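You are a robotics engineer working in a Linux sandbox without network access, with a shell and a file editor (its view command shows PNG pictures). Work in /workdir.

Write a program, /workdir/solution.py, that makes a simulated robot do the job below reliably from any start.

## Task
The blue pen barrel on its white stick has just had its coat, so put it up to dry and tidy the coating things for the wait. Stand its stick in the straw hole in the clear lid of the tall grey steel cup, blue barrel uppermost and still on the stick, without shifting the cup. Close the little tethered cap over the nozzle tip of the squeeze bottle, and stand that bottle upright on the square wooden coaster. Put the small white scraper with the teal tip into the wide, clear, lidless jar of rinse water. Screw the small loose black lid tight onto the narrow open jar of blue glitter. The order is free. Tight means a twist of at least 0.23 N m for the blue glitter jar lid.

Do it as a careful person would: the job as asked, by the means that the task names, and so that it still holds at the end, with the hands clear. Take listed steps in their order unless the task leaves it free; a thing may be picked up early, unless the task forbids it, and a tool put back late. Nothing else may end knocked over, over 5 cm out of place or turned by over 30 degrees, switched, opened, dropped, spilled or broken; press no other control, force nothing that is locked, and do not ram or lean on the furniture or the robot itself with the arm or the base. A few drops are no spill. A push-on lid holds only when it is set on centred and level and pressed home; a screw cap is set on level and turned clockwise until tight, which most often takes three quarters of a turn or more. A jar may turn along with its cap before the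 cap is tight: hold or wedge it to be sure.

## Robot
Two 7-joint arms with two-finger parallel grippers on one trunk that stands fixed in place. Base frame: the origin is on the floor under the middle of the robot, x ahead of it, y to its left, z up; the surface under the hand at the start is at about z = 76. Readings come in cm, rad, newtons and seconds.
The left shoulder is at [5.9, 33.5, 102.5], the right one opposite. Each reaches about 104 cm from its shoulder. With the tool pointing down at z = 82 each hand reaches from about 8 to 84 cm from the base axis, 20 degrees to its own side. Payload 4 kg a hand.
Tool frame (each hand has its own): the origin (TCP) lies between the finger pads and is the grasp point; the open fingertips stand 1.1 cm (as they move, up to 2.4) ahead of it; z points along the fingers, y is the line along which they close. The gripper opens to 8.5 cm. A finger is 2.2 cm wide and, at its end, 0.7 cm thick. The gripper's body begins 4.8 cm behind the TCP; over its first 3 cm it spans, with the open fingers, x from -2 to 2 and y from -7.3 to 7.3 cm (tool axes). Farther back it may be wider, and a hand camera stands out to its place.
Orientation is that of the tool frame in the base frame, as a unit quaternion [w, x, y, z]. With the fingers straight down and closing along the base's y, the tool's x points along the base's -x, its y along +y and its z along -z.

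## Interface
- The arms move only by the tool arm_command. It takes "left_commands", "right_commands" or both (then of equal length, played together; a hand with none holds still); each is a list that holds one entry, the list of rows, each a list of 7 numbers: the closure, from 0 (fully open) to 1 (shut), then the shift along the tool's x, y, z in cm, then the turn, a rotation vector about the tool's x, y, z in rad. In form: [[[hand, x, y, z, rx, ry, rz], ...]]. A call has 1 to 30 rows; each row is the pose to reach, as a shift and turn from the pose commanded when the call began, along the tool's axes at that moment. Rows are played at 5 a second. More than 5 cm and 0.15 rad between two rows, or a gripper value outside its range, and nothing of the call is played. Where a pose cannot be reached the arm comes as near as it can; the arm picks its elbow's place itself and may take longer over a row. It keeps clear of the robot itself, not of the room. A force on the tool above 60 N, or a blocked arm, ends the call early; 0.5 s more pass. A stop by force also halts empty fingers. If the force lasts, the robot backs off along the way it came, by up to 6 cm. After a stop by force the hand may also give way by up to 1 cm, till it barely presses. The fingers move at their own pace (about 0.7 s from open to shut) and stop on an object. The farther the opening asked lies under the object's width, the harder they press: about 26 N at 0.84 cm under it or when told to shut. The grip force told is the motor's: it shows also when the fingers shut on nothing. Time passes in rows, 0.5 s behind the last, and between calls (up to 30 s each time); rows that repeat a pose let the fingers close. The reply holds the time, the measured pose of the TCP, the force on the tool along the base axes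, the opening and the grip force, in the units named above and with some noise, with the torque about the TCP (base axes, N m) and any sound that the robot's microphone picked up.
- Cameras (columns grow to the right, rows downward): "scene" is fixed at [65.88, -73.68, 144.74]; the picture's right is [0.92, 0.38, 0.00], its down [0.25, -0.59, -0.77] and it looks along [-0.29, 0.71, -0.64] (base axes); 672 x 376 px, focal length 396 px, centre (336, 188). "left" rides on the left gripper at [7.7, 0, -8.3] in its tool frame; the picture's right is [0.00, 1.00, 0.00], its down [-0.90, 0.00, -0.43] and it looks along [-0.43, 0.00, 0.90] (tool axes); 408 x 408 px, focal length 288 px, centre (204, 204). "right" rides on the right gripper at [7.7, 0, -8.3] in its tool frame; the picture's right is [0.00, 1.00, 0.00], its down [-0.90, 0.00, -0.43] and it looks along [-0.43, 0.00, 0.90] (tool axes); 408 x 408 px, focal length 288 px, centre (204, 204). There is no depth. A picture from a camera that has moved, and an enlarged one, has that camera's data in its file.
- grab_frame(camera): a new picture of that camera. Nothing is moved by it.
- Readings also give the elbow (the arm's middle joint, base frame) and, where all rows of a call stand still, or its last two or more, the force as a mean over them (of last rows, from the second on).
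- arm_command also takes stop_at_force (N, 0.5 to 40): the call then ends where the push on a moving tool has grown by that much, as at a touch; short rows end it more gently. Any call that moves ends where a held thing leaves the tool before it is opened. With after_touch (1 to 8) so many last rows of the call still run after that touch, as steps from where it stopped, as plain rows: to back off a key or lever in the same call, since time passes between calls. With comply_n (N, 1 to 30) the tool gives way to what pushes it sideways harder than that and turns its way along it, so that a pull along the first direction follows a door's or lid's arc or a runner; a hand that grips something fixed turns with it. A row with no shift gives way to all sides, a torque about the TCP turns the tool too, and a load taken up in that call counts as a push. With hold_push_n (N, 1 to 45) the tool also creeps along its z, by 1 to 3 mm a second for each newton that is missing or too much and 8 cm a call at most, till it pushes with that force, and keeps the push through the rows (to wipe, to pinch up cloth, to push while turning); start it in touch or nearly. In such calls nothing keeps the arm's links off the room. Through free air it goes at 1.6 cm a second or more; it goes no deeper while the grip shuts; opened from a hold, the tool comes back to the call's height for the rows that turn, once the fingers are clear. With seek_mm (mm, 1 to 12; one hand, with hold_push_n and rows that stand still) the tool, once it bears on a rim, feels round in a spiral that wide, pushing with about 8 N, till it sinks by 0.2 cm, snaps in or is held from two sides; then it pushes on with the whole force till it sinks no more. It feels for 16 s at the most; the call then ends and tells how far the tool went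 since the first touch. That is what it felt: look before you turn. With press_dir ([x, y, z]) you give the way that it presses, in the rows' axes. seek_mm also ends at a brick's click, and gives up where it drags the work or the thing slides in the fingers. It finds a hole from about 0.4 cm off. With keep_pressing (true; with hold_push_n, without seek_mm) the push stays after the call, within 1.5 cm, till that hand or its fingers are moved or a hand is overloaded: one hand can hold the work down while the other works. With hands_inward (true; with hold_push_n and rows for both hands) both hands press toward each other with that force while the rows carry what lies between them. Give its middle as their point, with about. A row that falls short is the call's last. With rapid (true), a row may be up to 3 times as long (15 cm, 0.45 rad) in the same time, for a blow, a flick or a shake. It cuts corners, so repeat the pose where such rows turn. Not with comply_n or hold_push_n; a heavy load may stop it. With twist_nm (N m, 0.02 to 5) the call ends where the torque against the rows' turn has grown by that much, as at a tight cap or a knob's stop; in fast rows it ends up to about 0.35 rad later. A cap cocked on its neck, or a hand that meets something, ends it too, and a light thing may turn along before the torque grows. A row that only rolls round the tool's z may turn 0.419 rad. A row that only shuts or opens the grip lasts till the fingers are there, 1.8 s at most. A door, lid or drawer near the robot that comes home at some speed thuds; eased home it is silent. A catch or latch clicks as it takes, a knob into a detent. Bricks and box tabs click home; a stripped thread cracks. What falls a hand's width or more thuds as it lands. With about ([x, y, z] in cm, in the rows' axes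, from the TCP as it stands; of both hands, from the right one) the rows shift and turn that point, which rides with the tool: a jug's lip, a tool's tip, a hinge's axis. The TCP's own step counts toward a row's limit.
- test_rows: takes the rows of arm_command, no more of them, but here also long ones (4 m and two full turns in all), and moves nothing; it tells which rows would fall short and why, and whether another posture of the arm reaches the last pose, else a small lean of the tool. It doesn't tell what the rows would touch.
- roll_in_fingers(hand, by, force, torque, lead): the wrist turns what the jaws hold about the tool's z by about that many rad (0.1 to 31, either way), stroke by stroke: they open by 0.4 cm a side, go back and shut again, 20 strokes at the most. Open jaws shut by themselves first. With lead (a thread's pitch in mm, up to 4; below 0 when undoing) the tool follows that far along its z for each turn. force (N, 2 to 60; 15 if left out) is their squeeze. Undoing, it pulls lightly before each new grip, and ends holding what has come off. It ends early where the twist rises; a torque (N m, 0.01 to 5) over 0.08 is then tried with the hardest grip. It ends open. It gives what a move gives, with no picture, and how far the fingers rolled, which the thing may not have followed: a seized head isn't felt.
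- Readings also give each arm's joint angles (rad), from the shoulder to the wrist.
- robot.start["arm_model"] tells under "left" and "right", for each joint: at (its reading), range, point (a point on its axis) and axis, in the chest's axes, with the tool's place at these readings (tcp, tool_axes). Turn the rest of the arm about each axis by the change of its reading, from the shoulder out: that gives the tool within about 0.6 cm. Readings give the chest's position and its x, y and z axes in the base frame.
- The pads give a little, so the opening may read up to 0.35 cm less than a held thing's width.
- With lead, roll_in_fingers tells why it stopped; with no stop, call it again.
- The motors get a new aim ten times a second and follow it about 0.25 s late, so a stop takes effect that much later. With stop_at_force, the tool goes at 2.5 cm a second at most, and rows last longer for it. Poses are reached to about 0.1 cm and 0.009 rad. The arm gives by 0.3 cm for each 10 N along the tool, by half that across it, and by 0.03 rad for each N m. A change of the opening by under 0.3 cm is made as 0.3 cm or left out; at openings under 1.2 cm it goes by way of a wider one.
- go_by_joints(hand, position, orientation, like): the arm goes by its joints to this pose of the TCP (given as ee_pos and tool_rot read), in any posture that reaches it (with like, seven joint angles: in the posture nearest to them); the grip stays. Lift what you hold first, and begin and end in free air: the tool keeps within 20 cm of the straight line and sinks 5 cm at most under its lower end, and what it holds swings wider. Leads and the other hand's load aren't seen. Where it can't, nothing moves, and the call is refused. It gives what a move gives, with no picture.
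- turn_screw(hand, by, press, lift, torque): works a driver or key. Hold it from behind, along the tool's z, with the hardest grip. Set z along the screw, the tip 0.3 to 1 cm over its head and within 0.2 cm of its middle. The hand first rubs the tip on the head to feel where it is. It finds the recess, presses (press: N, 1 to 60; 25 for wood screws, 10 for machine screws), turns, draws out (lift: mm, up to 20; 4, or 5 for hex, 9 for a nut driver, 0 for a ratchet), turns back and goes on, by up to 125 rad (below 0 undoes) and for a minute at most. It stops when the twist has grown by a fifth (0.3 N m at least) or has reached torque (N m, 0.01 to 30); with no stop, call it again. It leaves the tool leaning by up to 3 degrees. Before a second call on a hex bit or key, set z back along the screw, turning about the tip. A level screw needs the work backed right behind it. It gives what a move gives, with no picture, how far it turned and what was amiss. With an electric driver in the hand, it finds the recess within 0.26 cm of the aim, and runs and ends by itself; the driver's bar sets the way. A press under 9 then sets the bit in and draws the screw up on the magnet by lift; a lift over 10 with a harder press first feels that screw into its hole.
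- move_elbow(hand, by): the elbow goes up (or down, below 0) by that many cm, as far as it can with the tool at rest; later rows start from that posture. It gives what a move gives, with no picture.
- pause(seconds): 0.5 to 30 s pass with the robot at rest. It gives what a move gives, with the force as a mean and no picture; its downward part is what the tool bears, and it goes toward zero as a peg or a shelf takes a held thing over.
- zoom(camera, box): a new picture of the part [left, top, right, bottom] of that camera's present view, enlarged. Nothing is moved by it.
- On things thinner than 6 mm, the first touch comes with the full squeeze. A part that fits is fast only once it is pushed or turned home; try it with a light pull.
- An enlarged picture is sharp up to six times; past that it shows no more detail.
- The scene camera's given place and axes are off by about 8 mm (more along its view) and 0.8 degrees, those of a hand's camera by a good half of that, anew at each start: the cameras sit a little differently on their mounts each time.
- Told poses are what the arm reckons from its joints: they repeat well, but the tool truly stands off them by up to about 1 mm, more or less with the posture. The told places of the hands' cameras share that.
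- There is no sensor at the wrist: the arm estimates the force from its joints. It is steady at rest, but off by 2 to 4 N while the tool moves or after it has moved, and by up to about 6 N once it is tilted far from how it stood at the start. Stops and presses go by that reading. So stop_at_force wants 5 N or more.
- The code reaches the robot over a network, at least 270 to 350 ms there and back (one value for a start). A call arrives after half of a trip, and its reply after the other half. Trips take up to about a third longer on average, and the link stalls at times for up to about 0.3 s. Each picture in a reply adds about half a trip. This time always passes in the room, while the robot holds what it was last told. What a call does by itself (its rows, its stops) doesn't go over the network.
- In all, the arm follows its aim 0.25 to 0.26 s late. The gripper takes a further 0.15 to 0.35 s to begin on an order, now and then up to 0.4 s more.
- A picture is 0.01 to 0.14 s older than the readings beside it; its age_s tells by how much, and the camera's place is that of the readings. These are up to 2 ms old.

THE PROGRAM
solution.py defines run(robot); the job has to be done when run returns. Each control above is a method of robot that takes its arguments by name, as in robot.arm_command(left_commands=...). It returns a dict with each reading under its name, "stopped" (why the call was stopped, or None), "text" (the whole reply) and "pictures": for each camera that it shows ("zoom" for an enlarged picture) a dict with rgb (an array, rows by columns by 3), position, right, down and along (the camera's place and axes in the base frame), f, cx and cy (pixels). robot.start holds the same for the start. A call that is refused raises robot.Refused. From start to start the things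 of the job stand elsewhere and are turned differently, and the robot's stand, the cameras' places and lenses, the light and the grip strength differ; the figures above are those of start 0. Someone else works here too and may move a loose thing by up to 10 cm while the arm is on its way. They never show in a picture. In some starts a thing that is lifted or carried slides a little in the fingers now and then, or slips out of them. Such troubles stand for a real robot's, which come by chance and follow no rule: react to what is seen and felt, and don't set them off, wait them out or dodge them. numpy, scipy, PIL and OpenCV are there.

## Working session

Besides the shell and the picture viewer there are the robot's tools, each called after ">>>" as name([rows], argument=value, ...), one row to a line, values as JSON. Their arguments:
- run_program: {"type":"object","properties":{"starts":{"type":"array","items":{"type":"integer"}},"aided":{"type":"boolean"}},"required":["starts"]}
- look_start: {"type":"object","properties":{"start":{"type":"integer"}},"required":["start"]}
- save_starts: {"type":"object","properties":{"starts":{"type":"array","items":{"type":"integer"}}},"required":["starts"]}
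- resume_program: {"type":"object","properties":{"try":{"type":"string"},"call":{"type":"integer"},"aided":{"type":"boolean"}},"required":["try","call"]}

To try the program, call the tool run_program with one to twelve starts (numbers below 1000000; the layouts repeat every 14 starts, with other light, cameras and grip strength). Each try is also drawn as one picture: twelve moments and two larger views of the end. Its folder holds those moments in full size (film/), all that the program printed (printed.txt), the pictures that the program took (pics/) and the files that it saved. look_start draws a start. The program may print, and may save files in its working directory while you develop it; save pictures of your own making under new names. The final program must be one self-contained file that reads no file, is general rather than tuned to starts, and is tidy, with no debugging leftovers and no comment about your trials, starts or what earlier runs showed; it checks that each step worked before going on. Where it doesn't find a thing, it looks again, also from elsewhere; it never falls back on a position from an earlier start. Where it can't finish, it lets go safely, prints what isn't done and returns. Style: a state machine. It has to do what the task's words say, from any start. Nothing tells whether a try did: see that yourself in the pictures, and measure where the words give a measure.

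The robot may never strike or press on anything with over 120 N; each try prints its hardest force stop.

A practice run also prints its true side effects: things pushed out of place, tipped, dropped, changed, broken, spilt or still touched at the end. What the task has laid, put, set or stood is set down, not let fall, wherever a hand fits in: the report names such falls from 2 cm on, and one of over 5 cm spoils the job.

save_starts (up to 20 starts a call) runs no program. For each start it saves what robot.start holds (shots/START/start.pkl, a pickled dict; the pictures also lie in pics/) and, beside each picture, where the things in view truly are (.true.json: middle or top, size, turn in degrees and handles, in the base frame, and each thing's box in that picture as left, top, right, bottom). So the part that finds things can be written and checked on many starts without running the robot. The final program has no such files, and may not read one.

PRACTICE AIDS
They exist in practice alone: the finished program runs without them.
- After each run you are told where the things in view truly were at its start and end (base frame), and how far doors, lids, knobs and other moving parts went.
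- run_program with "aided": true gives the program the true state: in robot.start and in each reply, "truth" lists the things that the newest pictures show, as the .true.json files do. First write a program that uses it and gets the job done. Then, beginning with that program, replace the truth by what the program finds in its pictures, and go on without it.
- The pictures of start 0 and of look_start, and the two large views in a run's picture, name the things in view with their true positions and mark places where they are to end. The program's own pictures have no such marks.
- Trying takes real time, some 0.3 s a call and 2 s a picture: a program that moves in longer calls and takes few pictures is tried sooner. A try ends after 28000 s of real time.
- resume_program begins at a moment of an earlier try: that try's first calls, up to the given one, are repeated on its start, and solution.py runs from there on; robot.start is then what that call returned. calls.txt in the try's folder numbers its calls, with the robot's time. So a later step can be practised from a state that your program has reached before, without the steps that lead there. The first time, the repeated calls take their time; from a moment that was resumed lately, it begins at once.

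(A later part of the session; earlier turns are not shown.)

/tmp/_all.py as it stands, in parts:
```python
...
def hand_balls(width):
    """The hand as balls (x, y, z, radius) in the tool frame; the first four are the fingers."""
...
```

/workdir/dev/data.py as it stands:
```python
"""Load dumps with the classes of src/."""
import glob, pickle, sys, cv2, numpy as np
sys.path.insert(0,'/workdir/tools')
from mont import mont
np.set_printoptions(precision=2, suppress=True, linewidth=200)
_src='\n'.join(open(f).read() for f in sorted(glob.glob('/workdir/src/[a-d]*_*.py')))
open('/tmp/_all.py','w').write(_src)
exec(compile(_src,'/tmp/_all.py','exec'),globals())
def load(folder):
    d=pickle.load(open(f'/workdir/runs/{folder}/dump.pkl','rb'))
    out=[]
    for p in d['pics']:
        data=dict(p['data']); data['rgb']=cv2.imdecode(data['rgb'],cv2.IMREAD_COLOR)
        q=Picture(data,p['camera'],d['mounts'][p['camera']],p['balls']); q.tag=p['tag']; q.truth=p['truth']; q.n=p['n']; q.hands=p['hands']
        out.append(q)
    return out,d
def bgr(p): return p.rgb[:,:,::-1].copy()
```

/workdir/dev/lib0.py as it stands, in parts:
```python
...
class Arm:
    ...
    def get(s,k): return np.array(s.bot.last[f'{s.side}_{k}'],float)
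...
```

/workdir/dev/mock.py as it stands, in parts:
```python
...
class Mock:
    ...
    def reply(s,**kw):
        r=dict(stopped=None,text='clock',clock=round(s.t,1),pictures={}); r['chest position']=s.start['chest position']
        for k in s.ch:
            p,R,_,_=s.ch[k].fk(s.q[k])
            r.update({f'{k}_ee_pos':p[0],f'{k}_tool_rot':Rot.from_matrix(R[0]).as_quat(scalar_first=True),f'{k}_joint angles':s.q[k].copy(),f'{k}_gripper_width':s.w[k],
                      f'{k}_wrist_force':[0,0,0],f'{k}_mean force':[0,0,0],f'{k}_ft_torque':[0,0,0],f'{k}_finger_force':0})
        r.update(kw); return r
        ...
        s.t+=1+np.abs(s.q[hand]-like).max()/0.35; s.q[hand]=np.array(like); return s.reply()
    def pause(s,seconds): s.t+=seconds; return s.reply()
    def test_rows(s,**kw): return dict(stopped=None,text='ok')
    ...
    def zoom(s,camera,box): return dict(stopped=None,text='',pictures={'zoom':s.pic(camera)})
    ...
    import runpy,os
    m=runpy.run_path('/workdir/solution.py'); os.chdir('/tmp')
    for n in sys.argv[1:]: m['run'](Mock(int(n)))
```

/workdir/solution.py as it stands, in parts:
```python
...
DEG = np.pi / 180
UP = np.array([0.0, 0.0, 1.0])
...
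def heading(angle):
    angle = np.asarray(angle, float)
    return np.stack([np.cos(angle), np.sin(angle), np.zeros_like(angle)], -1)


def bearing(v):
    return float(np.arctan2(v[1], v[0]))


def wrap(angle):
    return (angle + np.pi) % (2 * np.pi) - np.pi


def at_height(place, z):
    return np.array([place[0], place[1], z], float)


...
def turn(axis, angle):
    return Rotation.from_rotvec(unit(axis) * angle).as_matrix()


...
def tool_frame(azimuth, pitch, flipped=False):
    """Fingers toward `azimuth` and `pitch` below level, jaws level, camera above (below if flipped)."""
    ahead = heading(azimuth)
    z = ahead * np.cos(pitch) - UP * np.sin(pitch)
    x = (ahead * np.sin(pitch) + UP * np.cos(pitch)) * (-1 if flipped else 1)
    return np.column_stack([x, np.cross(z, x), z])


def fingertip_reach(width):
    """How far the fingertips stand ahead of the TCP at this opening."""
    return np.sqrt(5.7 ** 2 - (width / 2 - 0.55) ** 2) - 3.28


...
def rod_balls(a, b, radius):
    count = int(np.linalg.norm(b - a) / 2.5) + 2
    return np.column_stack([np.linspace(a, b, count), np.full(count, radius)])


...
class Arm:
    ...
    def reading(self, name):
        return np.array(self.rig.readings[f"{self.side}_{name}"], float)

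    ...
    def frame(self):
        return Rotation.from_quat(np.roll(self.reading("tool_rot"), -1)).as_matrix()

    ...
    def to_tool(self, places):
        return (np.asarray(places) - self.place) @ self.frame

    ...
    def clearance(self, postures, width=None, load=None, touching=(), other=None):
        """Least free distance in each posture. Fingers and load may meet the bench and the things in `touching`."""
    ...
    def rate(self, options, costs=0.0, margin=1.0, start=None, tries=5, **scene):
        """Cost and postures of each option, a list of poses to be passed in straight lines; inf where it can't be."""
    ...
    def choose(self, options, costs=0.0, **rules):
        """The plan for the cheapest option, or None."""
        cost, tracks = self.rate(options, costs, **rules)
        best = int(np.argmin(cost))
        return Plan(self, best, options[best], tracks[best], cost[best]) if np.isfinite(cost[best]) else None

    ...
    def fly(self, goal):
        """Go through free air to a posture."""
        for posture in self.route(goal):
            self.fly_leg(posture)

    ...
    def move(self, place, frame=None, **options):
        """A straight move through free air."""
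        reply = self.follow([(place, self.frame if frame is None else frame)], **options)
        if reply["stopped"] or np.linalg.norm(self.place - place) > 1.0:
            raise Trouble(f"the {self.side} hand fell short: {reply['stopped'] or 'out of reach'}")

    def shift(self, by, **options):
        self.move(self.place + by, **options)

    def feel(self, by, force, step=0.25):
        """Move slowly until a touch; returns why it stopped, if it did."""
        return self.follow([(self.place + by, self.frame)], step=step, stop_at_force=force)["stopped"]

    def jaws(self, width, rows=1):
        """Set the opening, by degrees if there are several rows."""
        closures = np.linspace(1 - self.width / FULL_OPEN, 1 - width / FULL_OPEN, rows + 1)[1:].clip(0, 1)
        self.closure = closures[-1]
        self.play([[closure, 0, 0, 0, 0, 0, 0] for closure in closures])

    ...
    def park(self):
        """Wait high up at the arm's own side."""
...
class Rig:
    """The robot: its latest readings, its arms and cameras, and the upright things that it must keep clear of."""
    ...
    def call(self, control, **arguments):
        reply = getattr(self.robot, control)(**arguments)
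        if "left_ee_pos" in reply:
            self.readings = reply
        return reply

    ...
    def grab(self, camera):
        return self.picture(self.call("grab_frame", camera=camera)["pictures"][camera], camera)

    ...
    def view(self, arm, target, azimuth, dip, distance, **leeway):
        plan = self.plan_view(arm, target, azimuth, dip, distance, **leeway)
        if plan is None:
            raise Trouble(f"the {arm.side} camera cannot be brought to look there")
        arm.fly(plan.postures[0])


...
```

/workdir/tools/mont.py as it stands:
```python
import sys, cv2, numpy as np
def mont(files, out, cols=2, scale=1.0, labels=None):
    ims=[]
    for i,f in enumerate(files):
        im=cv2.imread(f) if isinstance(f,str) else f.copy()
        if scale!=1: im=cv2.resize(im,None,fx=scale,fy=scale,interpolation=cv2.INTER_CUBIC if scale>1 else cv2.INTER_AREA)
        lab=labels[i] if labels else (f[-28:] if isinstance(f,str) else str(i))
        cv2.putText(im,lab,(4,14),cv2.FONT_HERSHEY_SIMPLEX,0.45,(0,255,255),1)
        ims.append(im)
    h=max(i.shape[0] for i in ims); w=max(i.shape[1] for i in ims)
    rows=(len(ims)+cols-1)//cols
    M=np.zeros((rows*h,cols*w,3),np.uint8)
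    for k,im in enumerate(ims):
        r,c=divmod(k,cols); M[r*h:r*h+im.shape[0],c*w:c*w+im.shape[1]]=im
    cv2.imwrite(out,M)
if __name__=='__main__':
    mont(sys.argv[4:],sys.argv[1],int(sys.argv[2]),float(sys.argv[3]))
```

View /workdir/view/a.png

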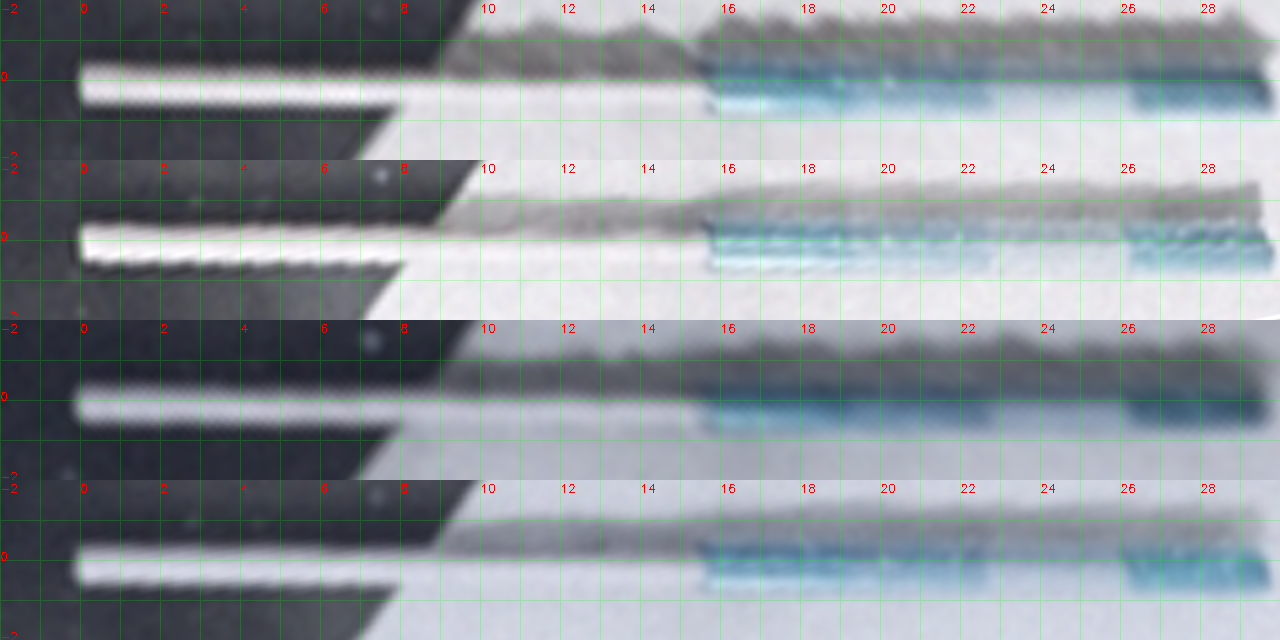

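```bash
cd /workdir && cat > dev/trace.py <<'EOF'
# ---- development tracing (not part of the final program)
import pickle, time
np.set_printoptions(precision=2, suppress=True, linewidth=220)
TRUTH={}; PICS=[]; NCALL=[0]; TAG=['']; WATCH=[]; _LOG=open('trace.txt','w')
def log(*a): print(*a,file=_LOG,flush=True)
def _short(t):
    return f"{t['name'][-9:]}:{t.get('centre')}"+(f" now={t['now']}" if 'now' in t else '')+(f" y{t['yaw']} t{t.get('tilt')}" if 'yaw' in t else '')
_call=Rig.call
def _traced(self, control, **kw):
    NCALL[0]+=1
    try: r=_call(self, control, **kw)
    except self.robot.Refused as e:
        log(f'[{NCALL[0]}] {control} REFUSED',e); raise
    for t in r.get('truth',[]): TRUTH[t['name']]=dict(t,n=NCALL[0])
    seen=[_short(t) for t in r.get('truth',[]) if t['name'] in WATCH]
    if 'left_ee_pos' in r:
        sides=[kw['hand']] if 'hand' in kw else [s for s in ('left','right') if f'{s}_commands' in kw] or ['left','right']
        extra=[l for l in r['text'].split('\n') if not l.startswith(('left_','right_','chest','clock','left joints','right joints'))]
        opts={k:v for k,v in kw.items() if k not in('left_commands','right_commands','hand','position','orientation','like')}
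        for s in sides:
            a=getattr(self,s)
            log(f"[{NCALL[0]} t={r['clock']}] {control[:3]} {s[0]} p={a.place} F={a.reading('wrist_force')} T={a.reading('ft_torque')} w={a.width} gf={a.reading('finger_force')}"
                  +(f" dq={np.abs(a.posture-kw['like']).max():.2f}" if 'like' in kw else ''),opts or '',extra or '',*seen)
    else: log(f"[{NCALL[0]}] {control} {kw.get('camera','')} #{len(PICS)}",*seen)
    return r
Rig.call=_traced
_pic=Rig.picture
def _kept(self,data,camera):
    p=_pic(self,data,camera); p.n=NCALL[0]; p.tag=TAG[0]; p.truth=dict(TRUTH)
    p.hands={a.side:(a.place,a.frame,a.width) for a in self.arms}
    PICS.append(p); return p
Rig.picture=_kept
def dump(rig):
    out=[dict(data={k:(v if k!='rgb' else cv2.imencode('.png',np.ascontiguousarray(v,np.uint8))[1]) for k,v in p.data.items()},camera=p.camera,balls=p.robot_balls,n=p.n,tag=p.tag,truth=p.truth,hands=p.hands) for p in PICS]
    pickle.dump(dict(pics=out,mounts=rig.mounts,truth=TRUTH),open('dump.pkl','wb'))
def truth_start(robot):
    for t in robot.start.get('truth',[]): TRUTH[t['name']]=dict(t,n=0)
def T(name,key='centre'): return np.array(TRUTH[name][key],float)
def truth_obstacles(rig):
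    rig.standing={'cup':(*(T('clear cup lid')[:2]-[0,.4]),5.2,94.0),'bottle':(*T('squeeze bottle')[:2],3.3,96.3),
                  'water jar':(*T('rinse water jar')[:2],3.6,85.0),'glitter jar':(*T('blue glitter jar')[:2],2.3,84.0)}
EOF
cat > dev/e4.py <<'EOF'
def exp_cap(rig):
    WATCH[:]=['bottle tip cap','squeeze bottle']
    b=T('squeeze bottle'); az=(TRUTH['squeeze bottle']['yaw']+166)*DEG; out=heading(az)
    arm=rig.right; arm.other.park(); arm.jaws(0)
    def pose(u,w,frame): return (at_height(b,93.3+w+fingertip_reach(0))+out*(0.85+u+1.1),frame)
    opts=[[pose(3.4,6,f),pose(3.4,-0.8,f),pose(0,2,f)] for f in (tool_frame(az,np.pi/2),tool_frame(az+np.pi,np.pi/2))]
    plan=arm.choose(opts,touching=['bottle']); f=plan.poses[0][1]
    arm.fly(plan.postures[0]); arm.move(*plan.poses[1])
    side=min((az+np.pi/2,az-np.pi/2),key=lambda a:abs(wrap(a-bearing(b-arm.other.shoulder))))
    tgt=at_height(b,95)+out*1.5
    rig.view(arm.other,tgt,side,15*DEG,25,leeway=15*DEG); rig.zoom(arm.other,tgt,4.5)
    for phi in (20,35,50,62,72,79,84,88):
        arm.move(*pose(3*np.cos(phi*DEG),3*np.sin(phi*DEG)-1.5+phi/110,f),step=.2); rig.zoom(arm.other,tgt,4.5)
    arm.move(*pose(1,3.6,f),step=.3); rig.zoom(arm.other,tgt,4.5)
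    arm.move(*pose(-1.95,3.6,f),step=.5); rig.zoom(arm.other,tgt,4.5)
    for F in (5,5,5):
        arm.feel(-UP*1.5,F,step=.1); rig.zoom(arm.other,tgt,4.5)
    arm.shift(UP*3); rig.zoom(arm.other,tgt,4.5)

def exp_pen(rig):
    WATCH[:]=['pen stick','clear cup lid']
    c=T('pen stick'); az=(TRUTH['pen stick']['yaw']-90)*DEG; d=heading(az); tip=c-9.5*d
    hole=at_height(T('clear cup lid')-[0,.4,0],92.7)
    arm=rig.right; arm.other.park(); arm.jaws(3)
    g=at_height(tip+13*d,76.25+fingertip_reach(0.6)); f=tool_frame(az,np.pi/2)
    plan=arm.choose([[(g+6*UP,f),(g,f)]]); arm.fly(plan.postures[0]); rig.grab('right'); arm.move(g,f,step=1.5)
    arm.jaws(0,4); rig.grab('right'); arm.shift(UP*8); rig.grab('right')
    arm.load=rod_balls(np.array([-13,0,2.]),np.array([16.5,0,2.]),.8)
    opts=[]
    for a in np.arange(0,360,15)*DEG:
        F=tool_frame(a,0); p=hole-F@[-13,0,1.95]; opts.append([(p+5*UP,F),(p-8.8*UP,F)])
    plan=arm.choose(opts,touching=['cup']); log('az',plan.index*15)
    arm.fly(plan.postures[0]); arm.shift(-3*UP)
    rig.view(arm.other,hole+UP,-45*DEG,35*DEG,25); rig.zoom(arm.other,hole+UP,3); rig.grab('left'); rig.grab('scene')
    e=hole-T('pen stick'); log('err',e); arm.shift(at_height(e,0)); rig.zoom(arm.other,hole+UP,3)
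    for k in range(7):
        s=arm.feel(-UP*1.8,5); rig.grab('left')
        if s: break
    arm.jaws(1.2,3); rig.grab('left'); arm.jaws(5,5); rig.grab('left'); arm.shift(-arm.frame[:,2]*7,step=1); rig.grab('left'); rig.grab('scene')

def exp_scraper(rig):
    WATCH[:]=['silicone scraper','rinse water jar']
    c=T('silicone scraper'); az=TRUTH['silicone scraper']['yaw']*DEG; d=heading(az); jar=T('rinse water jar')
    arm=rig.left; arm.other.park()
    rig.view(arm,c,0,90*DEG,25,leeway=np.pi); rig.zoom(arm,c,7)
    arm.jaws(5)
    f=tool_frame(az,65*DEG); g=at_height(c-3.9*d,76.15)-f@[-1.1,0,fingertip_reach(2.2)]
    plan=arm.choose([[(g+6*UP,f),(g,f)]]); arm.fly(plan.postures[0]); arm.move(g,f,step=1.5)
    arm.jaws(0,4); tip=arm.to_tool(c+5.4*d); end=arm.to_tool(c-5.4*d); rig.grab('left'); arm.shift(UP*6); rig.grab('left')
    arm.load=rod_balls(tip,end,1.5)
    opts=[]
    for a in np.arange(0,360,15)*DEG:
        for flip in (0,1):
            F=turn(UP,a)@turn(heading(az+np.pi/2),78*DEG)@f
            p=at_height(jar,81.7)-F@((tip+end)/2); opts.append([(p+12*UP,F),(p,F)])
    plan=arm.choose(opts,touching=['water jar'])
    arm.fly(plan.postures[0]); rig.view(arm.other,at_height(jar,85),90*DEG,30*DEG,35); rig.zoom(arm.other,at_height(jar,85),12)
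    arm.shift(-10*UP,step=1); rig.zoom(arm.other,at_height(jar,83),9)
    arm.feel(-2.6*UP,5,step=.15); rig.zoom(arm.other,at_height(jar,83),9)
    arm.jaws(3.5,4); rig.zoom(arm.other,at_height(jar,83),9); arm.shift(-arm.frame[:,2]*5); rig.zoom(arm.other,at_height(jar,83),9); rig.grab('left')

def exp_lid(rig):
    WATCH[:]=['blue glitter jar lid','blue glitter jar']
    lid=T('clear cup lid')+[1,29.6,0]; jar=T('blue glitter jar')
    arm,hold=rig.left,rig.right; hold.park(); arm.jaws(7)
    g=at_height(lid,76.2+fingertip_reach(4.6))
    plan=arm.choose([[(g+7*UP,f),(g,f)] for f in (tool_frame(a,np.pi/2) for a in np.arange(0,360,15)*DEG)])
    arm.fly(plan.postures[0]); rig.zoom(arm,at_height(lid,77),4); arm.move(*plan.poses[1],step=1.5); arm.jaws(0,3); arm.shift(UP*14); rig.grab('left')
    opts=[]
    for a in np.arange(0,360,10)*DEG:
        F=tool_frame(a,14*DEG); p=at_height(jar,78.8)-F[:,2]*.5; opts.append([(p-7*F[:,2]+2*UP,F),(p,F)])
    hp=hold.choose(opts,touching=['glitter jar']); ha=hp.index*10*DEG; log('hold az',ha/DEG)
    hold.fly(hp.postures[0]); hold.move(*hp.poses[1],step=1.5); hold.jaws(0,8); rig.grab('right')
    top=at_height(jar,83.5+g[2]-76)
    opts=[[(top+4*UP,tool_frame(a,np.pi/2)),(top,tool_frame(a+.8,np.pi/2)),(top,tool_frame(a-.8,np.pi/2))] for a in (ha,ha+np.pi)]
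    plan=arm.choose(opts,touching=['glitter jar'],margin=-1); log('plan',plan.index,arm.clearance(plan.postures,touching=['glitter jar']))
    arm.fly(plan.postures[0]); arm.move(top+.6*UP,plan.poses[1][1]); rig.grab('right')
    arm.feel(-2*UP,5,step=.1); rig.grab('right')
    for k in range(3):
        r=rig.call('roll_in_fingers',hand='left',by=6.0,force=20,torque=.33,lead=3.0); rig.grab('right')
        if r['stopped']: break
    arm.closure=1-arm.width/8.5
    arm.jaws(7); arm.shift(UP*5); rig.grab('right'); hold.jaws(8,5); hold.move(*hp.poses[0]); rig.grab('right')

def run(robot):
    truth_start(robot); rig=Rig(robot); truth_obstacles(rig)
    key=tuple(T('squeeze bottle')[:2])
    try: {(59.0,-5.4):exp_cap,(74.0,13.1):exp_pen,(63.6,-7.7):exp_scraper,(57.6,-9.6):exp_lid}[key](rig)
    finally: dump(rig)
EOF
cat src/[abc]_*.py dev/trace.py dev/e4.py > solution.py && python3 - <<'EOF'
import re
s=open('/workdir/dev/mock.py').read()
s=s.replace("    def pause(","    def roll_in_fingers(s,**kw): return s.reply()\n    def pause(").replace("m=runpy.run_path('/workdir/solution.py'); os.chdir('/tmp')","os.chdir('/tmp'); m=runpy.run_path('/workdir/solution.py')")
open('/workdir/dev/mock.py','w').write(s)
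EOF
for s in 0 4 5 8; do python3 dev/mock.py $s 2>&1 | tail -4; grep -v '^\[' /tmp/trace.txt; done
```

```text
az 330
err [-12.   18.2  16. ]
  File "/workdir/solution.py", line 688, in exp_lid
    hp=hold.choose(opts,touching=['glitter jar']); ha=hp.index*10*DEG; log('hold az',ha/DEG)
                                                      ^^^^^^^^
AttributeError: 'NoneType' object has no attribute 'index'
```

```bash
cd /workdir && cat > dev/t_hold.py <<'EOF'
def run(robot):
    truth_start(robot); rig=Rig(robot); truth_obstacles(rig)
    jar=T('blue glitter jar'); rig.left.park(); rig.right.park()
    print('jar',jar[:2],'cup',rig.standing['cup'][:2],'wj',T('rinse water jar')[:2])
    for hold in rig.arms:
        out=[]
        for pitch in (10,18,26):
            opts=[]
            for a in np.arange(-180,180,10)*DEG:
                F=tool_frame(a,pitch*DEG); p=at_height(jar,78.8)-F[:,2]*.5; opts.append([(p-5*F[:,2]+2*UP,F),(p,F)])
            c,_=hold.rate(opts,touching=['glitter jar'],width=6.5)
            out.append(''.join('#' if np.isfinite(x) else '.' for x in c))
        print('  ',hold.side[0],*out)
EOF
cat src/[abc]_*.py dev/trace.py dev/t_hold.py > solution.py && python3 dev/mock.py 0 1 2 3 4 5 6 7 8 9 10 11 12 13 | sed 's/np.float64//g'
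```

```text
jar [37.7 14.6] cup ((43.0), (-10.0)) wj [29.5 31. ]
   l .................................... .................................... ....................#####...........
   r .................................... .................................... .................######..#..........
jar [41.8 31.4] cup ((43.0), (-10.0)) wj [32.9 29.1]
   l .................................... .................................... ....................................
   r .................................... .................................... ....................................
jar [46.1 10.9] cup ((48.0), (-5.0)) wj [29.3 41.1]
   l .................................... .................................... ..........##.......####.............
   r .................................... .................................... .............##########.............
jar [34.3 -9.8] cup ((43.0), (-10.0)) wj [22.7 31.3]
   l .................................... .................................... ...............#..###...............
   r .................................... .................................... ...............#....................
jar [30.6  0.9] cup ((43.0), (-10.0)) wj [41.5 37. ]
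   l .................................... .................................... ........#............##..##.........
   r .................................... .................................... ...........#...#....................
jar [30.2 -6.2] cup ((43.0), (-10.0)) wj [28.2 42.2]
   l .................................... .................................... .......##..........##...............
   r .................................... .................................... .........#####.#....................
jar [37.9 12.1] cup ((48.0), (-10.0)) wj [30.9 30.6]
   l .................................... .................................... ...................########.........
   r .................................... .................................... .................#####....#.........
jar [34.7  8.9] cup ((43.0), (-10.0)) wj [25.1 25.8]
   l .................................... .................................... ........##..........#######.........
   r .................................... .................................... ................###.#...............
jar [35.5  0.4] cup ((43.0), (-10.0)) wj [33.5 46.5]
   l .................................... .................................... ........##.......#.####.............
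   r .................................... .................................... ...........#######.#................
jar [32.9 -3.8] cup ((43.0), (-10.0)) wj [34.6 44.7]
   l .................................... .................................... ........##.........###..............
   r .................................... .................................... ..........#####.#...................
jar [24.9 -5.7] cup ((43.0), (-15.0)) wj [29.4 29.1]
   l .................................... .................................... ......##...........###..............
   r .................................... .................................... .........##....#.............#......
jar [32.6 -0.1] cup ((43.0), (-5.0)) wj [35.8 54. ]
   l .................................... .................................... ........##..........###.............
   r .................................... .................................... ...........##.###...................
jar [33.2 11.3] cup ((43.0), (-10.0)) wj [43.5  6.2]
   l .................................... .................................... ........##...........#####..........
   r .................................... .................................... .................##..#..............
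jar [ 36.8 -16.6] cup ((48.0), (-15.0)) wj [37.4 25.1]
   l .................................... .................................... ...........########.................
   r .................................... .................................... ............#####.........##........
```

```bash
cd /workdir && python3 - <<'EOF'
import sys; sys.path.insert(0,'/workdir/dev')
from data import *
H=hand_balls(4.0); L=hand_balls(5.5)
for flip,pitch,z in [(0,14,80.3),(0,18,80),(0,22,79.3),(0,26,78.8),(0,32,78.5),(1,34,80),(1,38,79.3),(1,42,78.7),(1,48,78.3)]:
    F=tool_frame(0,pitch*DEG,flip); p=np.array([0,0,z])-F[:,2]*1.0
    h=H[:,:3]@F.T+p
    row=[]
    for a in np.arange(0,181,15):
        l=L[:,:3]@tool_frame(a*DEG,np.pi/2).T+[0,0,85.0]
        row.append((np.linalg.norm(h[:,None]-l[None],axis=2)-H[:,3][:,None]-L[:,3][None]).min())
    print(flip,pitch,z,'table %.1f'%((h[:,2]-H[:,3]).min()-76),np.round(row,1))
EOF
ls runs/00[34]*/pics | head -80 | tr '\n' ' '; ls view
```

```text
0 14 80.3 table 0.7 [1.7 1.4 1.2 1.2 1.4 0.5 0.1 0.5 1.4 1.2 1.2 0.7 0.1]
0 18 80 table 1.2 [ 1.2  1.4  1.3  1.2  0.9 -0.2 -0.6 -0.2  0.9  1.2  1.3  0.3 -0.2]
0 22 79.3 table 1.4 [ 0.8  1.   1.5  1.5  0.3 -0.9 -1.4 -0.9  0.3  1.5  1.6  0.5  0. ]
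0 26 78.8 table 1.7 [ 0.4  0.5  1.   1.  -0.2 -1.5 -2.2 -1.5 -0.2  1.   1.6  0.7  0.3]
0 32 78.5 table 1.4 [-0.4 -0.3  0.2 -0.2 -0.7 -2.  -2.8 -2.  -0.7 -0.2  0.3  0.2 -0.1]
1 34 80 table 1.4 [ 1.4  0.7  0.3  0.3 -0.1 -1.2 -1.7 -1.2 -0.1  0.3  0.3  0.7  0.9]
1 38 79.3 table 1.7 [ 1.4  0.9  0.6  0.3 -0.5 -1.6 -2.1 -1.6 -0.5  0.3  0.6  0.9  1.3]
1 42 78.7 table 1.5 [ 1.3  1.1  0.8  0.  -1.  -2.2 -2.8 -2.2 -1.   0.   0.8  1.1  0.8]
1 48 78.3 table 1.1 [ 0.9  0.5 -0.1 -0.6 -1.4 -2.4 -3.  -2.4 -1.4 -0.6 -0.1 -0.2 -0.8]
runs/003_start0/pics: 000_left.json 000_left.png 000_right.json 000_right.png 000_scene.json 000_scene.png 003_zoom.json 003_zoom.png 007_zoom.json 007_zoom.png 009_zoom.json 009_zoom.png 012_zoom.json 012_zoom.png 014_zoom.json 014_zoom.png 016_zoom.json 016_zoom.png 019_left.json 019_left.png 020_right.json 020_right.png 023_left.json 023_left.png 026_left.json 026_left.png 029_left.json 029_left.png 032_left.json 032_left.png 034_left.json 034_left.png 038_right.json 038_right.png 041_right.json 041_right.png 044_right.json 044_right.png 047_right.json 047_right.png 049_right.json 049_right.png  runs/004_start0/pics: 000_left.json 000_left.png 000_right.json 000_right.png 000_scene.json 000_scene.png 005_zoom.json 005_zoom.png 008_zoom.json 008_zoom.png 011_zoom.json 011_zoom.png 014_zoom.json 014_zoom.png 016_zoom.json 016_zoom.png 018_zoom.json 018_zoom.png 021_zoom.json 021_zoom.png 026_left.json 026_left.png 031_right.json 031_right.png 033_right.json 033_right.png 035_zoom.json 035_zoom.png 040_zoom.json 040_zoom.png 041_left.json 041_left.png 045_zoom.json 045_zoom.png a.png
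b.png
```

```bash
cd /workdir && python3 tools/mont.py view/a.png 4 0.8 runs/003_start0/pics/0{03,07,09,12}_zoom.png runs/004_start0/pics/0{05,08,14,18}_zoom.png
```

```text
(no output)
```

View /workdir/view/a.png

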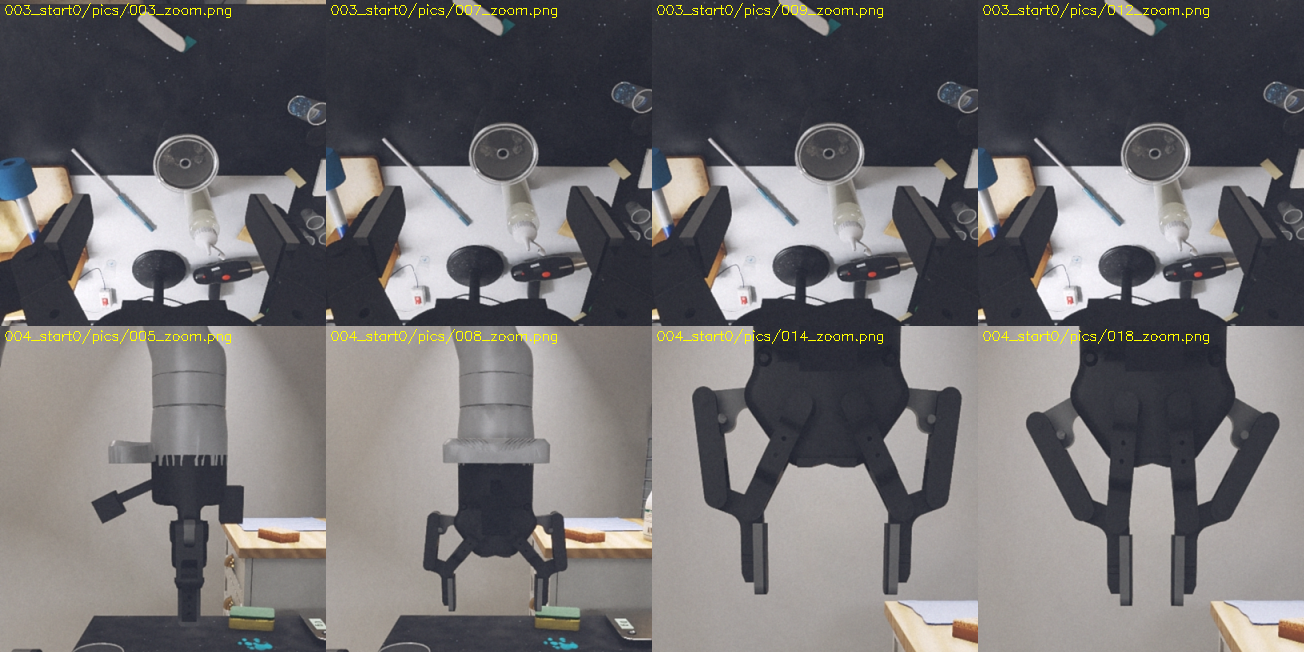

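```bash
cd /workdir && sed -i 's/for pitch in (10,18,26)/for pitch in (17,21,25)/; s/at_height(jar,78.8)-F\[:,2\]\*.5/at_height(jar,79.7)-F[:,2]*1.0/' dev/t_hold.py && cat src/[abc]_*.py dev/trace.py dev/t_hold.py > solution.py && python3 dev/mock.py 0 1 2 3 8 10 12 13 | sed 's/np.float64//g'
sed -i 's/F=tool_frame(a,14\*DEG); p=at_height(jar,78.8)-F\[:,2\]\*.5; opts.append(\[(p-7/F=tool_frame(a,20*DEG); p=at_height(jar,79.7)-F[:,2]*1.0; opts.append([(p-5/; s/hp=hold.choose(opts,/hold.jaws(6.5); hp=hold.choose(opts,/' dev/e4.py; cat src/[abc]_*.py dev/trace.py dev/e4.py > solution.py;  python3 dev/mock.py 8 2>&1 | tail -4; grep -v '^\[' /tmp/trace.txt
```

```text
jar [37.7 14.6] cup ((43.0), (-10.0)) wj [29.5 31. ]
   l ...................#######.......... ....................#####........... .........#..........#####...........
   r .................######..#.......... .................######..#.......... .................######..#..........
jar [41.8 31.4] cup ((43.0), (-10.0)) wj [32.9 29.1]
   l .................................... .................................... ....................................
   r .................................... .................................... ....................................
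jar [46.1 10.9] cup ((48.0), (-5.0)) wj [29.3 41.1]
   l ..........#........####............. ..........##.......####............. ..........##.......####.............
   r ..............#.#######............. ..............#########............. .............##########.............
jar [34.3 -9.8] cup ((43.0), (-10.0)) wj [22.7 31.3]
   l ...............#..#.#............... ...............#..###............... ..................###...............
   r ..............##.................... ..............##.................... ..............##....................
jar [35.5  0.4] cup ((43.0), (-10.0)) wj [33.5 46.5]
   l .........#..........###............. ........##.......#..###............. ........##.......#.####.............
   r ............#..##................... ...........##..###.................. ...........##.####.#................
jar [24.9 -5.7] cup ((43.0), (-15.0)) wj [29.4 29.1]
   l ....................#............... .......##..........###.............. ......##...........###..............
   r .............#..............##...... ..........#..#..............##...... .........##..................#......
jar [33.2 11.3] cup ((43.0), (-10.0)) wj [43.5  6.2]
   l ........###..........#####.......... ........##...........#####.......... ........##...........#####..........
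   r ..................#..#.............. ................###..#.............. .................##..#..............
jar [ 36.8 -16.6] cup ((48.0), (-15.0)) wj [37.4 25.1]
   l ...........#..######................ ...........#..#####................. ...........#.######.................
   r ............#####........###........ ............#####.........##........ ............#.###.........##........
                   ~~~~~~~~~~^^^^^^
  File "/workdir/solution.py", line 321, in route
    raise Trouble(f"no clear way for the {self.side} arm")
<run_path>.Trouble: no clear way for the right arm
hold az 340.0
```

```bash
cd /workdir && sed -i 's/opts.append(\[(p-5\*F\[:,2\]+2\*UP,F)/opts.append([(p-2*F[:,2]+9*UP,F)/' dev/e4.py; cat src/[abc]_*.py dev/trace.py dev/e4.py > solution.py;  python3 dev/mock.py 8 2>&1 | tail -4; grep -v '^\[' /tmp/trace.txt
```

```text
hold az 340.0
plan 1 [4.45 1.45 1.83]
```

>>> run_program(starts=[0,4,5,8], aided=true)

```text
start 0: the program ran to its end; ended at 56 s after 35 calls; force stops 0; side effects: none; picture: runs/007_start0/film.png
truly, at the start (base frame, cm): bottle tip cap middle [60.4, -3.1, 94.4], turned to 72.0 degrees (shut 0.0, open 100.0); squeeze bottle middle [59.0, -5.4, 84.2], turned -107.0 degrees; wooden coaster middle [70.9, 13.1, 76.5], turned 70.0 degrees; silicone scraper middle [24.2, -12.6, 76.5], turned 53.0 degrees; rinse water jar middle [29.5, 31.0, 80.5], turned -160.0 degrees; blue glitter jar middle [37.7, 14.6, 79.7], turned 123.0 degrees; pen stick middle [55.0, -28.2, 76.7], turned 127.0 degrees; drying cup straw hole top [43.0, -10.0, 83.9], turned -90.0 degrees; clear cup lid middle [43.0, -9.6, 93.2], turned -90.0 degrees; crumpled paper scrap middle [40.2, -8.9, 89.0], turned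 -51.0 degrees; crumpled paper scrap middle [41.8, -13.0, 88.6], turned -119.0 degrees; crumpled paper scrap middle [41.8, -7.4, 89.1], turned 116.0 degrees; crumpled paper scrap middle [44.3, -12.9, 88.7], turned -26.0 degrees; crumpled paper scrap middle [44.3, -7.1, 88.7], turned -142.0 degrees; crumpled paper scrap middle [43.1, -13.2, 87.3], turned 100.0 degrees; crumpled paper scrap middle [42.8, -6.8, 87.6], turned 100.0 degrees
truly, at the end (base frame, cm): bottle tip cap middle [59.2, -5.1, 95.4], turned to -0.0 degrees (shut 0.0, open 100.0); squeeze bottle middle [59.0, -5.4, 84.2], turned -107.0 degrees; wooden coaster middle [70.9, 13.1, 76.5], turned 70.0 degrees; silicone scraper middle [24.2, -12.6, 76.5], turned 53.0 degrees; rinse water jar middle [29.5, 31.0, 80.5], turned -160.0 degrees; blue glitter jar middle [37.7, 14.6, 79.7], turned 123.0 degrees; pen stick middle [55.0, -28.2, 76.7], turned 127.0 degrees; nozzle cap middle [59.0, -5.4, 93.5], turned -107.0 degrees; clear cup lid middle [43.0, -9.6, 93.2], turned -90.0 degrees; crumpled paper scrap middle [41.8, -7.4, 89.1], turned 116.0 degrees; crumpled paper scrap middle [40.2, -8.9, 89.0], turned -51.0 degrees; crumpled paper scrap middle [39.9, -11.0, 89.0], turned -7.0 degrees; crumpled paper scrap middle [39.9, -10.0, 87.5], turned -134.0 degrees; crumpled paper scrap middle [40.5, -12.0, 87.6], turned -124.0 degrees; crumpled paper scrap middle [40.1, -11.1, 86.1], turned -75.0 degrees; steel drying cup middle [43.0, -10.0, 84.6], turned -90.0 degrees
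truly, parts that move: bottle tip cap turns from 0 (shut) to 100 (open) degrees: 72 at the start, -0 to 72 on the way, -0 at the end

start 4: the program ran to its end; ended at 71 s after 42 calls; force stops 0; side effects: none; picture: runs/007_start4/film.png
truly, at the start (base frame, cm): bottle tip cap middle [75.2, 15.5, 94.4], turned to 72.0 degrees (shut 0.0, open 100.0); squeeze bottle middle [74.0, 13.1, 84.2], turned -103.0 degrees; wooden coaster middle [61.5, -4.9, 76.5], turned 125.0 degrees; silicone scraper middle [44.7, 10.7, 76.5], turned 18.0 degrees; rinse water jar middle [41.5, 37.0, 80.5], turned 159.0 degrees; blue glitter jar middle [30.6, 0.9, 79.7], turned -167.0 degrees; pen stick middle [55.0, -28.2, 76.7], turned 127.0 degrees; drying cup straw hole top [43.0, -10.0, 83.9], turned -90.0 degrees; clear cup lid middle [43.0, -9.6, 93.2], turned -90.0 degrees; crumpled paper scrap middle [39.9, -11.0, 89.0], turned -7.0 degrees; crumpled paper scrap middle [40.2, -8.9, 89.0], turned -51.0 degrees; crumpled paper scrap middle [41.8, -7.4, 89.1], turned 116.0 degrees; crumpled paper scrap middle [41.8, -13.0, 88.6], turned -119.0 degrees; crumpled paper scrap middle [44.3, -7.1, 88.7], turned -142.0 degrees; crumpled paper scrap middle [44.3, -12.9, 88.7], turned -26.0 degrees; crumpled paper scrap middle [42.8, -6.8, 87.6], turned 100.0 degrees
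truly, at the end (base frame, cm): bottle tip cap middle [75.2, 15.5, 94.4], turned to 72.0 degrees (shut 0.0, open 100.0); squeeze bottle middle [74.0, 13.1, 84.2], turned -103.0 degrees; wooden coaster middle [61.5, -4.9, 76.5], turned 125.0 degrees; silicone scraper middle [44.7, 10.7, 76.5], turned 18.0 degrees; rinse water jar middle [41.5, 37.0, 80.5], turned 159.0 degrees; blue glitter jar middle [30.6, 0.9, 79.7], turned -167.0 degrees; pen stick middle [43.0, -10.0, 93.3], turned 60.0 degrees; clear cup lid middle [43.0, -9.6, 93.2], turned -90.0 degrees; crumpled paper scrap middle [39.9, -11.1, 89.1], turned -7.0 degrees; crumpled paper scrap middle [40.5, -12.0, 87.6], turned -124.0 degrees; crumpled paper scrap middle [41.8, -12.9, 88.6], turned -118.0 degrees; top-coated pen barrel middle [43.0, -9.9, 106.3], turned 60.0 degrees; crumpled paper scrap middle [44.3, -13.0, 88.7], turned -26.0 degrees; crumpled paper scrap middle [41.6, -12.9, 86.2], turned -23.0 degrees; crumpled paper scrap middle [43.1, -13.2, 87.3], turned 104.0 degrees; crumpled paper scrap middle [45.3, -12.3, 87.3], turned 171.0 degrees
truly, parts that move: bottle tip cap turns from 0 (shut) to 100 (open) degrees: 72 at the start, 72 to 72 on the way, 72 at the end; left turner arm turns from 0 (shut) to 360 (open) degrees: 0 at the start, 0 to 0 on the way, 0 at the end; right turner arm turns from 0 (shut) to 360 (open) degrees: -0 at the start, -0 to -0 on the way, -0 at the end; stand pole slides from 0 (shut) to 130 (open) mm: 0.1 at the start, 0.1 to 0.1 on the way, 0.1 at the end; stand twist clutch turns from 0 (shut) to 90 (open) degrees: 0 at the start, 0 to 0 on the way, 0 at the end; heat gun button slides from 0 (shut) to 2 (open) mm: -0 at the start, -0 to -0 on the way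, -0 at the end; phone holder turns from 0 (shut) to 80 (open) degrees: 0 at the start, 0 to 0 on the way, 0 at the end; phone holder jaw slides from 0 (shut) to 28 (open) mm: -0 at the start, -0 to -0 on the way, -0 at the end

start 5: the program ran to its end; ended at 62 s after 32 calls; force stops 0; side effects: none; picture: runs/007_start5/film.png
truly, at the start (base frame, cm): bottle tip cap middle [65.1, -5.4, 94.4], turned to 72.0 degrees (shut 0.0, open 100.0); squeeze bottle middle [63.6, -7.7, 84.2], turned -110.0 degrees; wooden coaster middle [63.9, 12.1, 76.5], turned -21.0 degrees; silicone scraper middle [42.2, 10.3, 76.5], turned 78.0 degrees; rinse water jar middle [28.2, 42.2, 80.5], turned -27.0 degrees; blue glitter jar middle [30.2, -6.2, 79.7], turned -164.0 degrees; pen stick middle [55.0, -28.2, 76.7], turned 127.0 degrees; drying cup straw hole top [43.0, -10.0, 83.9], turned -90.0 degrees; clear cup lid middle [43.0, -9.6, 93.2], turned -90.0 degrees; crumpled paper scrap middle [44.3, -12.9, 88.7], turned -26.0 degrees; crumpled paper scrap middle [39.9, -11.0, 89.0], turned -7.0 degrees; crumpled paper scrap middle [41.8, -13.0, 88.6], turned -119.0 degrees; crumpled paper scrap middle [40.2, -8.9, 89.0], turned -51.0 degrees; crumpled paper scrap middle [41.8, -7.4, 89.1], turned 116.0 degrees; crumpled paper scrap middle [44.3, -7.1, 88.7], turned -142.0 degrees; crumpled paper scrap middle [40.5, -12.0, 87.6], turned -124.0 degrees
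truly, at the end (base frame, cm): bottle tip cap middle [65.1, -5.4, 94.4], turned to 72.0 degrees (shut 0.0, open 100.0); squeeze bottle middle [63.6, -7.7, 84.2], turned -110.0 degrees; wooden coaster middle [63.9, 12.1, 76.5], turned -21.0 degrees; silicone scraper middle [27.9, 42.9, 81.4], turned -6.0 degrees; rinse water jar middle [28.2, 42.2, 80.5], turned -27.0 degrees; blue glitter jar middle [30.2, -6.2, 79.7], turned -164.0 degrees; pen stick middle [55.0, -28.2, 76.7], turned 127.0 degrees; blue glitter jar lid middle [44.0, 20.0, 76.6], turned -90.0 degrees; tile coaster middle [54.5, 28.5, 76.4], turned -86.0 degrees; crumpled paper scrap middle [41.8, -7.4, 89.1], turned 116.0 degrees; crumpled paper scrap middle [42.8, -6.8, 87.6], turned 100.0 degrees; crumpled paper scrap middle [44.3, -7.1, 88.7], turned -142.0 degrees; crumpled paper scrap middle [44.0, -7.0, 86.2], turned -148.0 degrees; clear cup lid middle [43.0, -9.6, 93.2], turned -90.0 degrees; crumpled paper scrap middle [45.3, -7.7, 87.3], turned 159.0 degrees; steel drying cup middle [43.0, -10.0, 84.6], turned -90.0 degrees
truly, parts that move: bottle tip cap turns from 0 (shut) to 100 (open) degrees: 72 at the start, 72 to 72 on the way, 72 at the end; heat gun button slides from 0 (shut) to 2 (open) mm: -0 at the start, -0 to -0 on the way, -0 at the end; stand twist clutch turns from 0 (shut) to 90 (open) degrees: 0 at the start, 0 to 0 on the way, 0 at the end; stand pole slides from 0 (shut) to 130 (open) mm: 0.1 at the start, 0.1 to 0.1 on the way, 0.1 at the end; left turner arm turns from 0 (shut) to 360 (open) degrees: 0 at the start, 0 to 0 on the way, 0 at the end

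start 8: the program ran to its end; ended at 93 s after 28 calls; force stops 0; side effects: none; picture: runs/007_start8/film.png
truly, at the start (base frame, cm): bottle tip cap middle [54.9, -9.8, 94.4], turned to 72.0 degrees (shut 0.0, open 100.0); squeeze bottle middle [57.6, -9.6, 84.2], turned 17.0 degrees; wooden coaster middle [60.8, 2.5, 76.5], turned 178.0 degrees; silicone scraper middle [25.2, 12.4, 76.5], turned -26.0 degrees; rinse water jar middle [33.5, 46.5, 80.5], turned -54.0 degrees; blue glitter jar middle [35.5, 0.4, 79.7], turned 104.0 degrees; pen stick middle [55.0, -28.2, 76.7], turned 127.0 degrees; drying cup straw hole top [43.0, -10.0, 83.9], turned -90.0 degrees; clear cup lid middle [43.0, -9.6, 93.2], turned -90.0 degrees; crumpled paper scrap middle [41.8, -13.0, 88.6], turned -119.0 degrees; crumpled paper scrap middle [44.3, -12.9, 88.7], turned -26.0 degrees; crumpled paper scrap middle [39.9, -11.0, 89.0], turned -7.0 degrees; crumpled paper scrap middle [40.2, -8.9, 89.0], turned -51.0 degrees; crumpled paper scrap middle [45.2, -12.3, 87.2], turned 175.0 degrees; crumpled paper scrap middle [41.8, -7.4, 89.1], turned 116.0 degrees; crumpled paper scrap middle [44.3, -7.1, 88.7], turned -142.0 degrees
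truly, at the end (base frame, cm): bottle tip cap middle [54.9, -9.8, 94.4], turned to 72.0 degrees (shut 0.0, open 100.0); squeeze bottle middle [57.6, -9.6, 84.2], turned 17.0 degrees; wooden coaster middle [60.8, 2.5, 76.5], turned 178.0 degrees; silicone scraper middle [25.2, 12.4, 76.5], turned -26.0 degrees; rinse water jar middle [33.5, 46.5, 80.5], turned -54.0 degrees; blue glitter jar middle [35.5, 0.4, 79.7], turned 104.0 degrees; pen stick middle [55.0, -28.2, 76.7], turned 127.0 degrees; blue glitter jar lid middle [35.5, 0.4, 83.1], turned 14.0 degrees; clear cup lid middle [43.0, -9.6, 93.2], turned -90.0 degrees; steel drying cup middle [43.0, -10.0, 84.6], turned -90.0 degrees; nozzle cap middle [57.6, -9.6, 93.5], turned 17.0 degrees; tile coaster middle [54.5, 28.5, 76.4], turned -86.0 degrees; top-coated pen barrel middle [65.4, -20.5, 76.7], turned 127.0 degrees; medicine cup middle [65.5, 24.0, 78.0], turned -60.0 degrees; medicine cup middle [72.0, 23.5, 78.0], turned -110.0 degrees
truly, parts that move: bottle tip cap turns from 0 (shut) to 100 (open) degrees: 72 at the start, 72 to 72 on the way, 72 at the end; left turner arm turns from 0 (shut) to 360 (open) degrees: 0 at the start, 0 to 0 on the way, 0 at the end; phone holder turns from 0 (shut) to 80 (open) degrees: 0 at the start, 0 to 0 on the way, 0 at the end; phone holder jaw slides from 0 (shut) to 28 (open) mm: -0 at the start, -0 to -0 on the way, -0 at the end
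```

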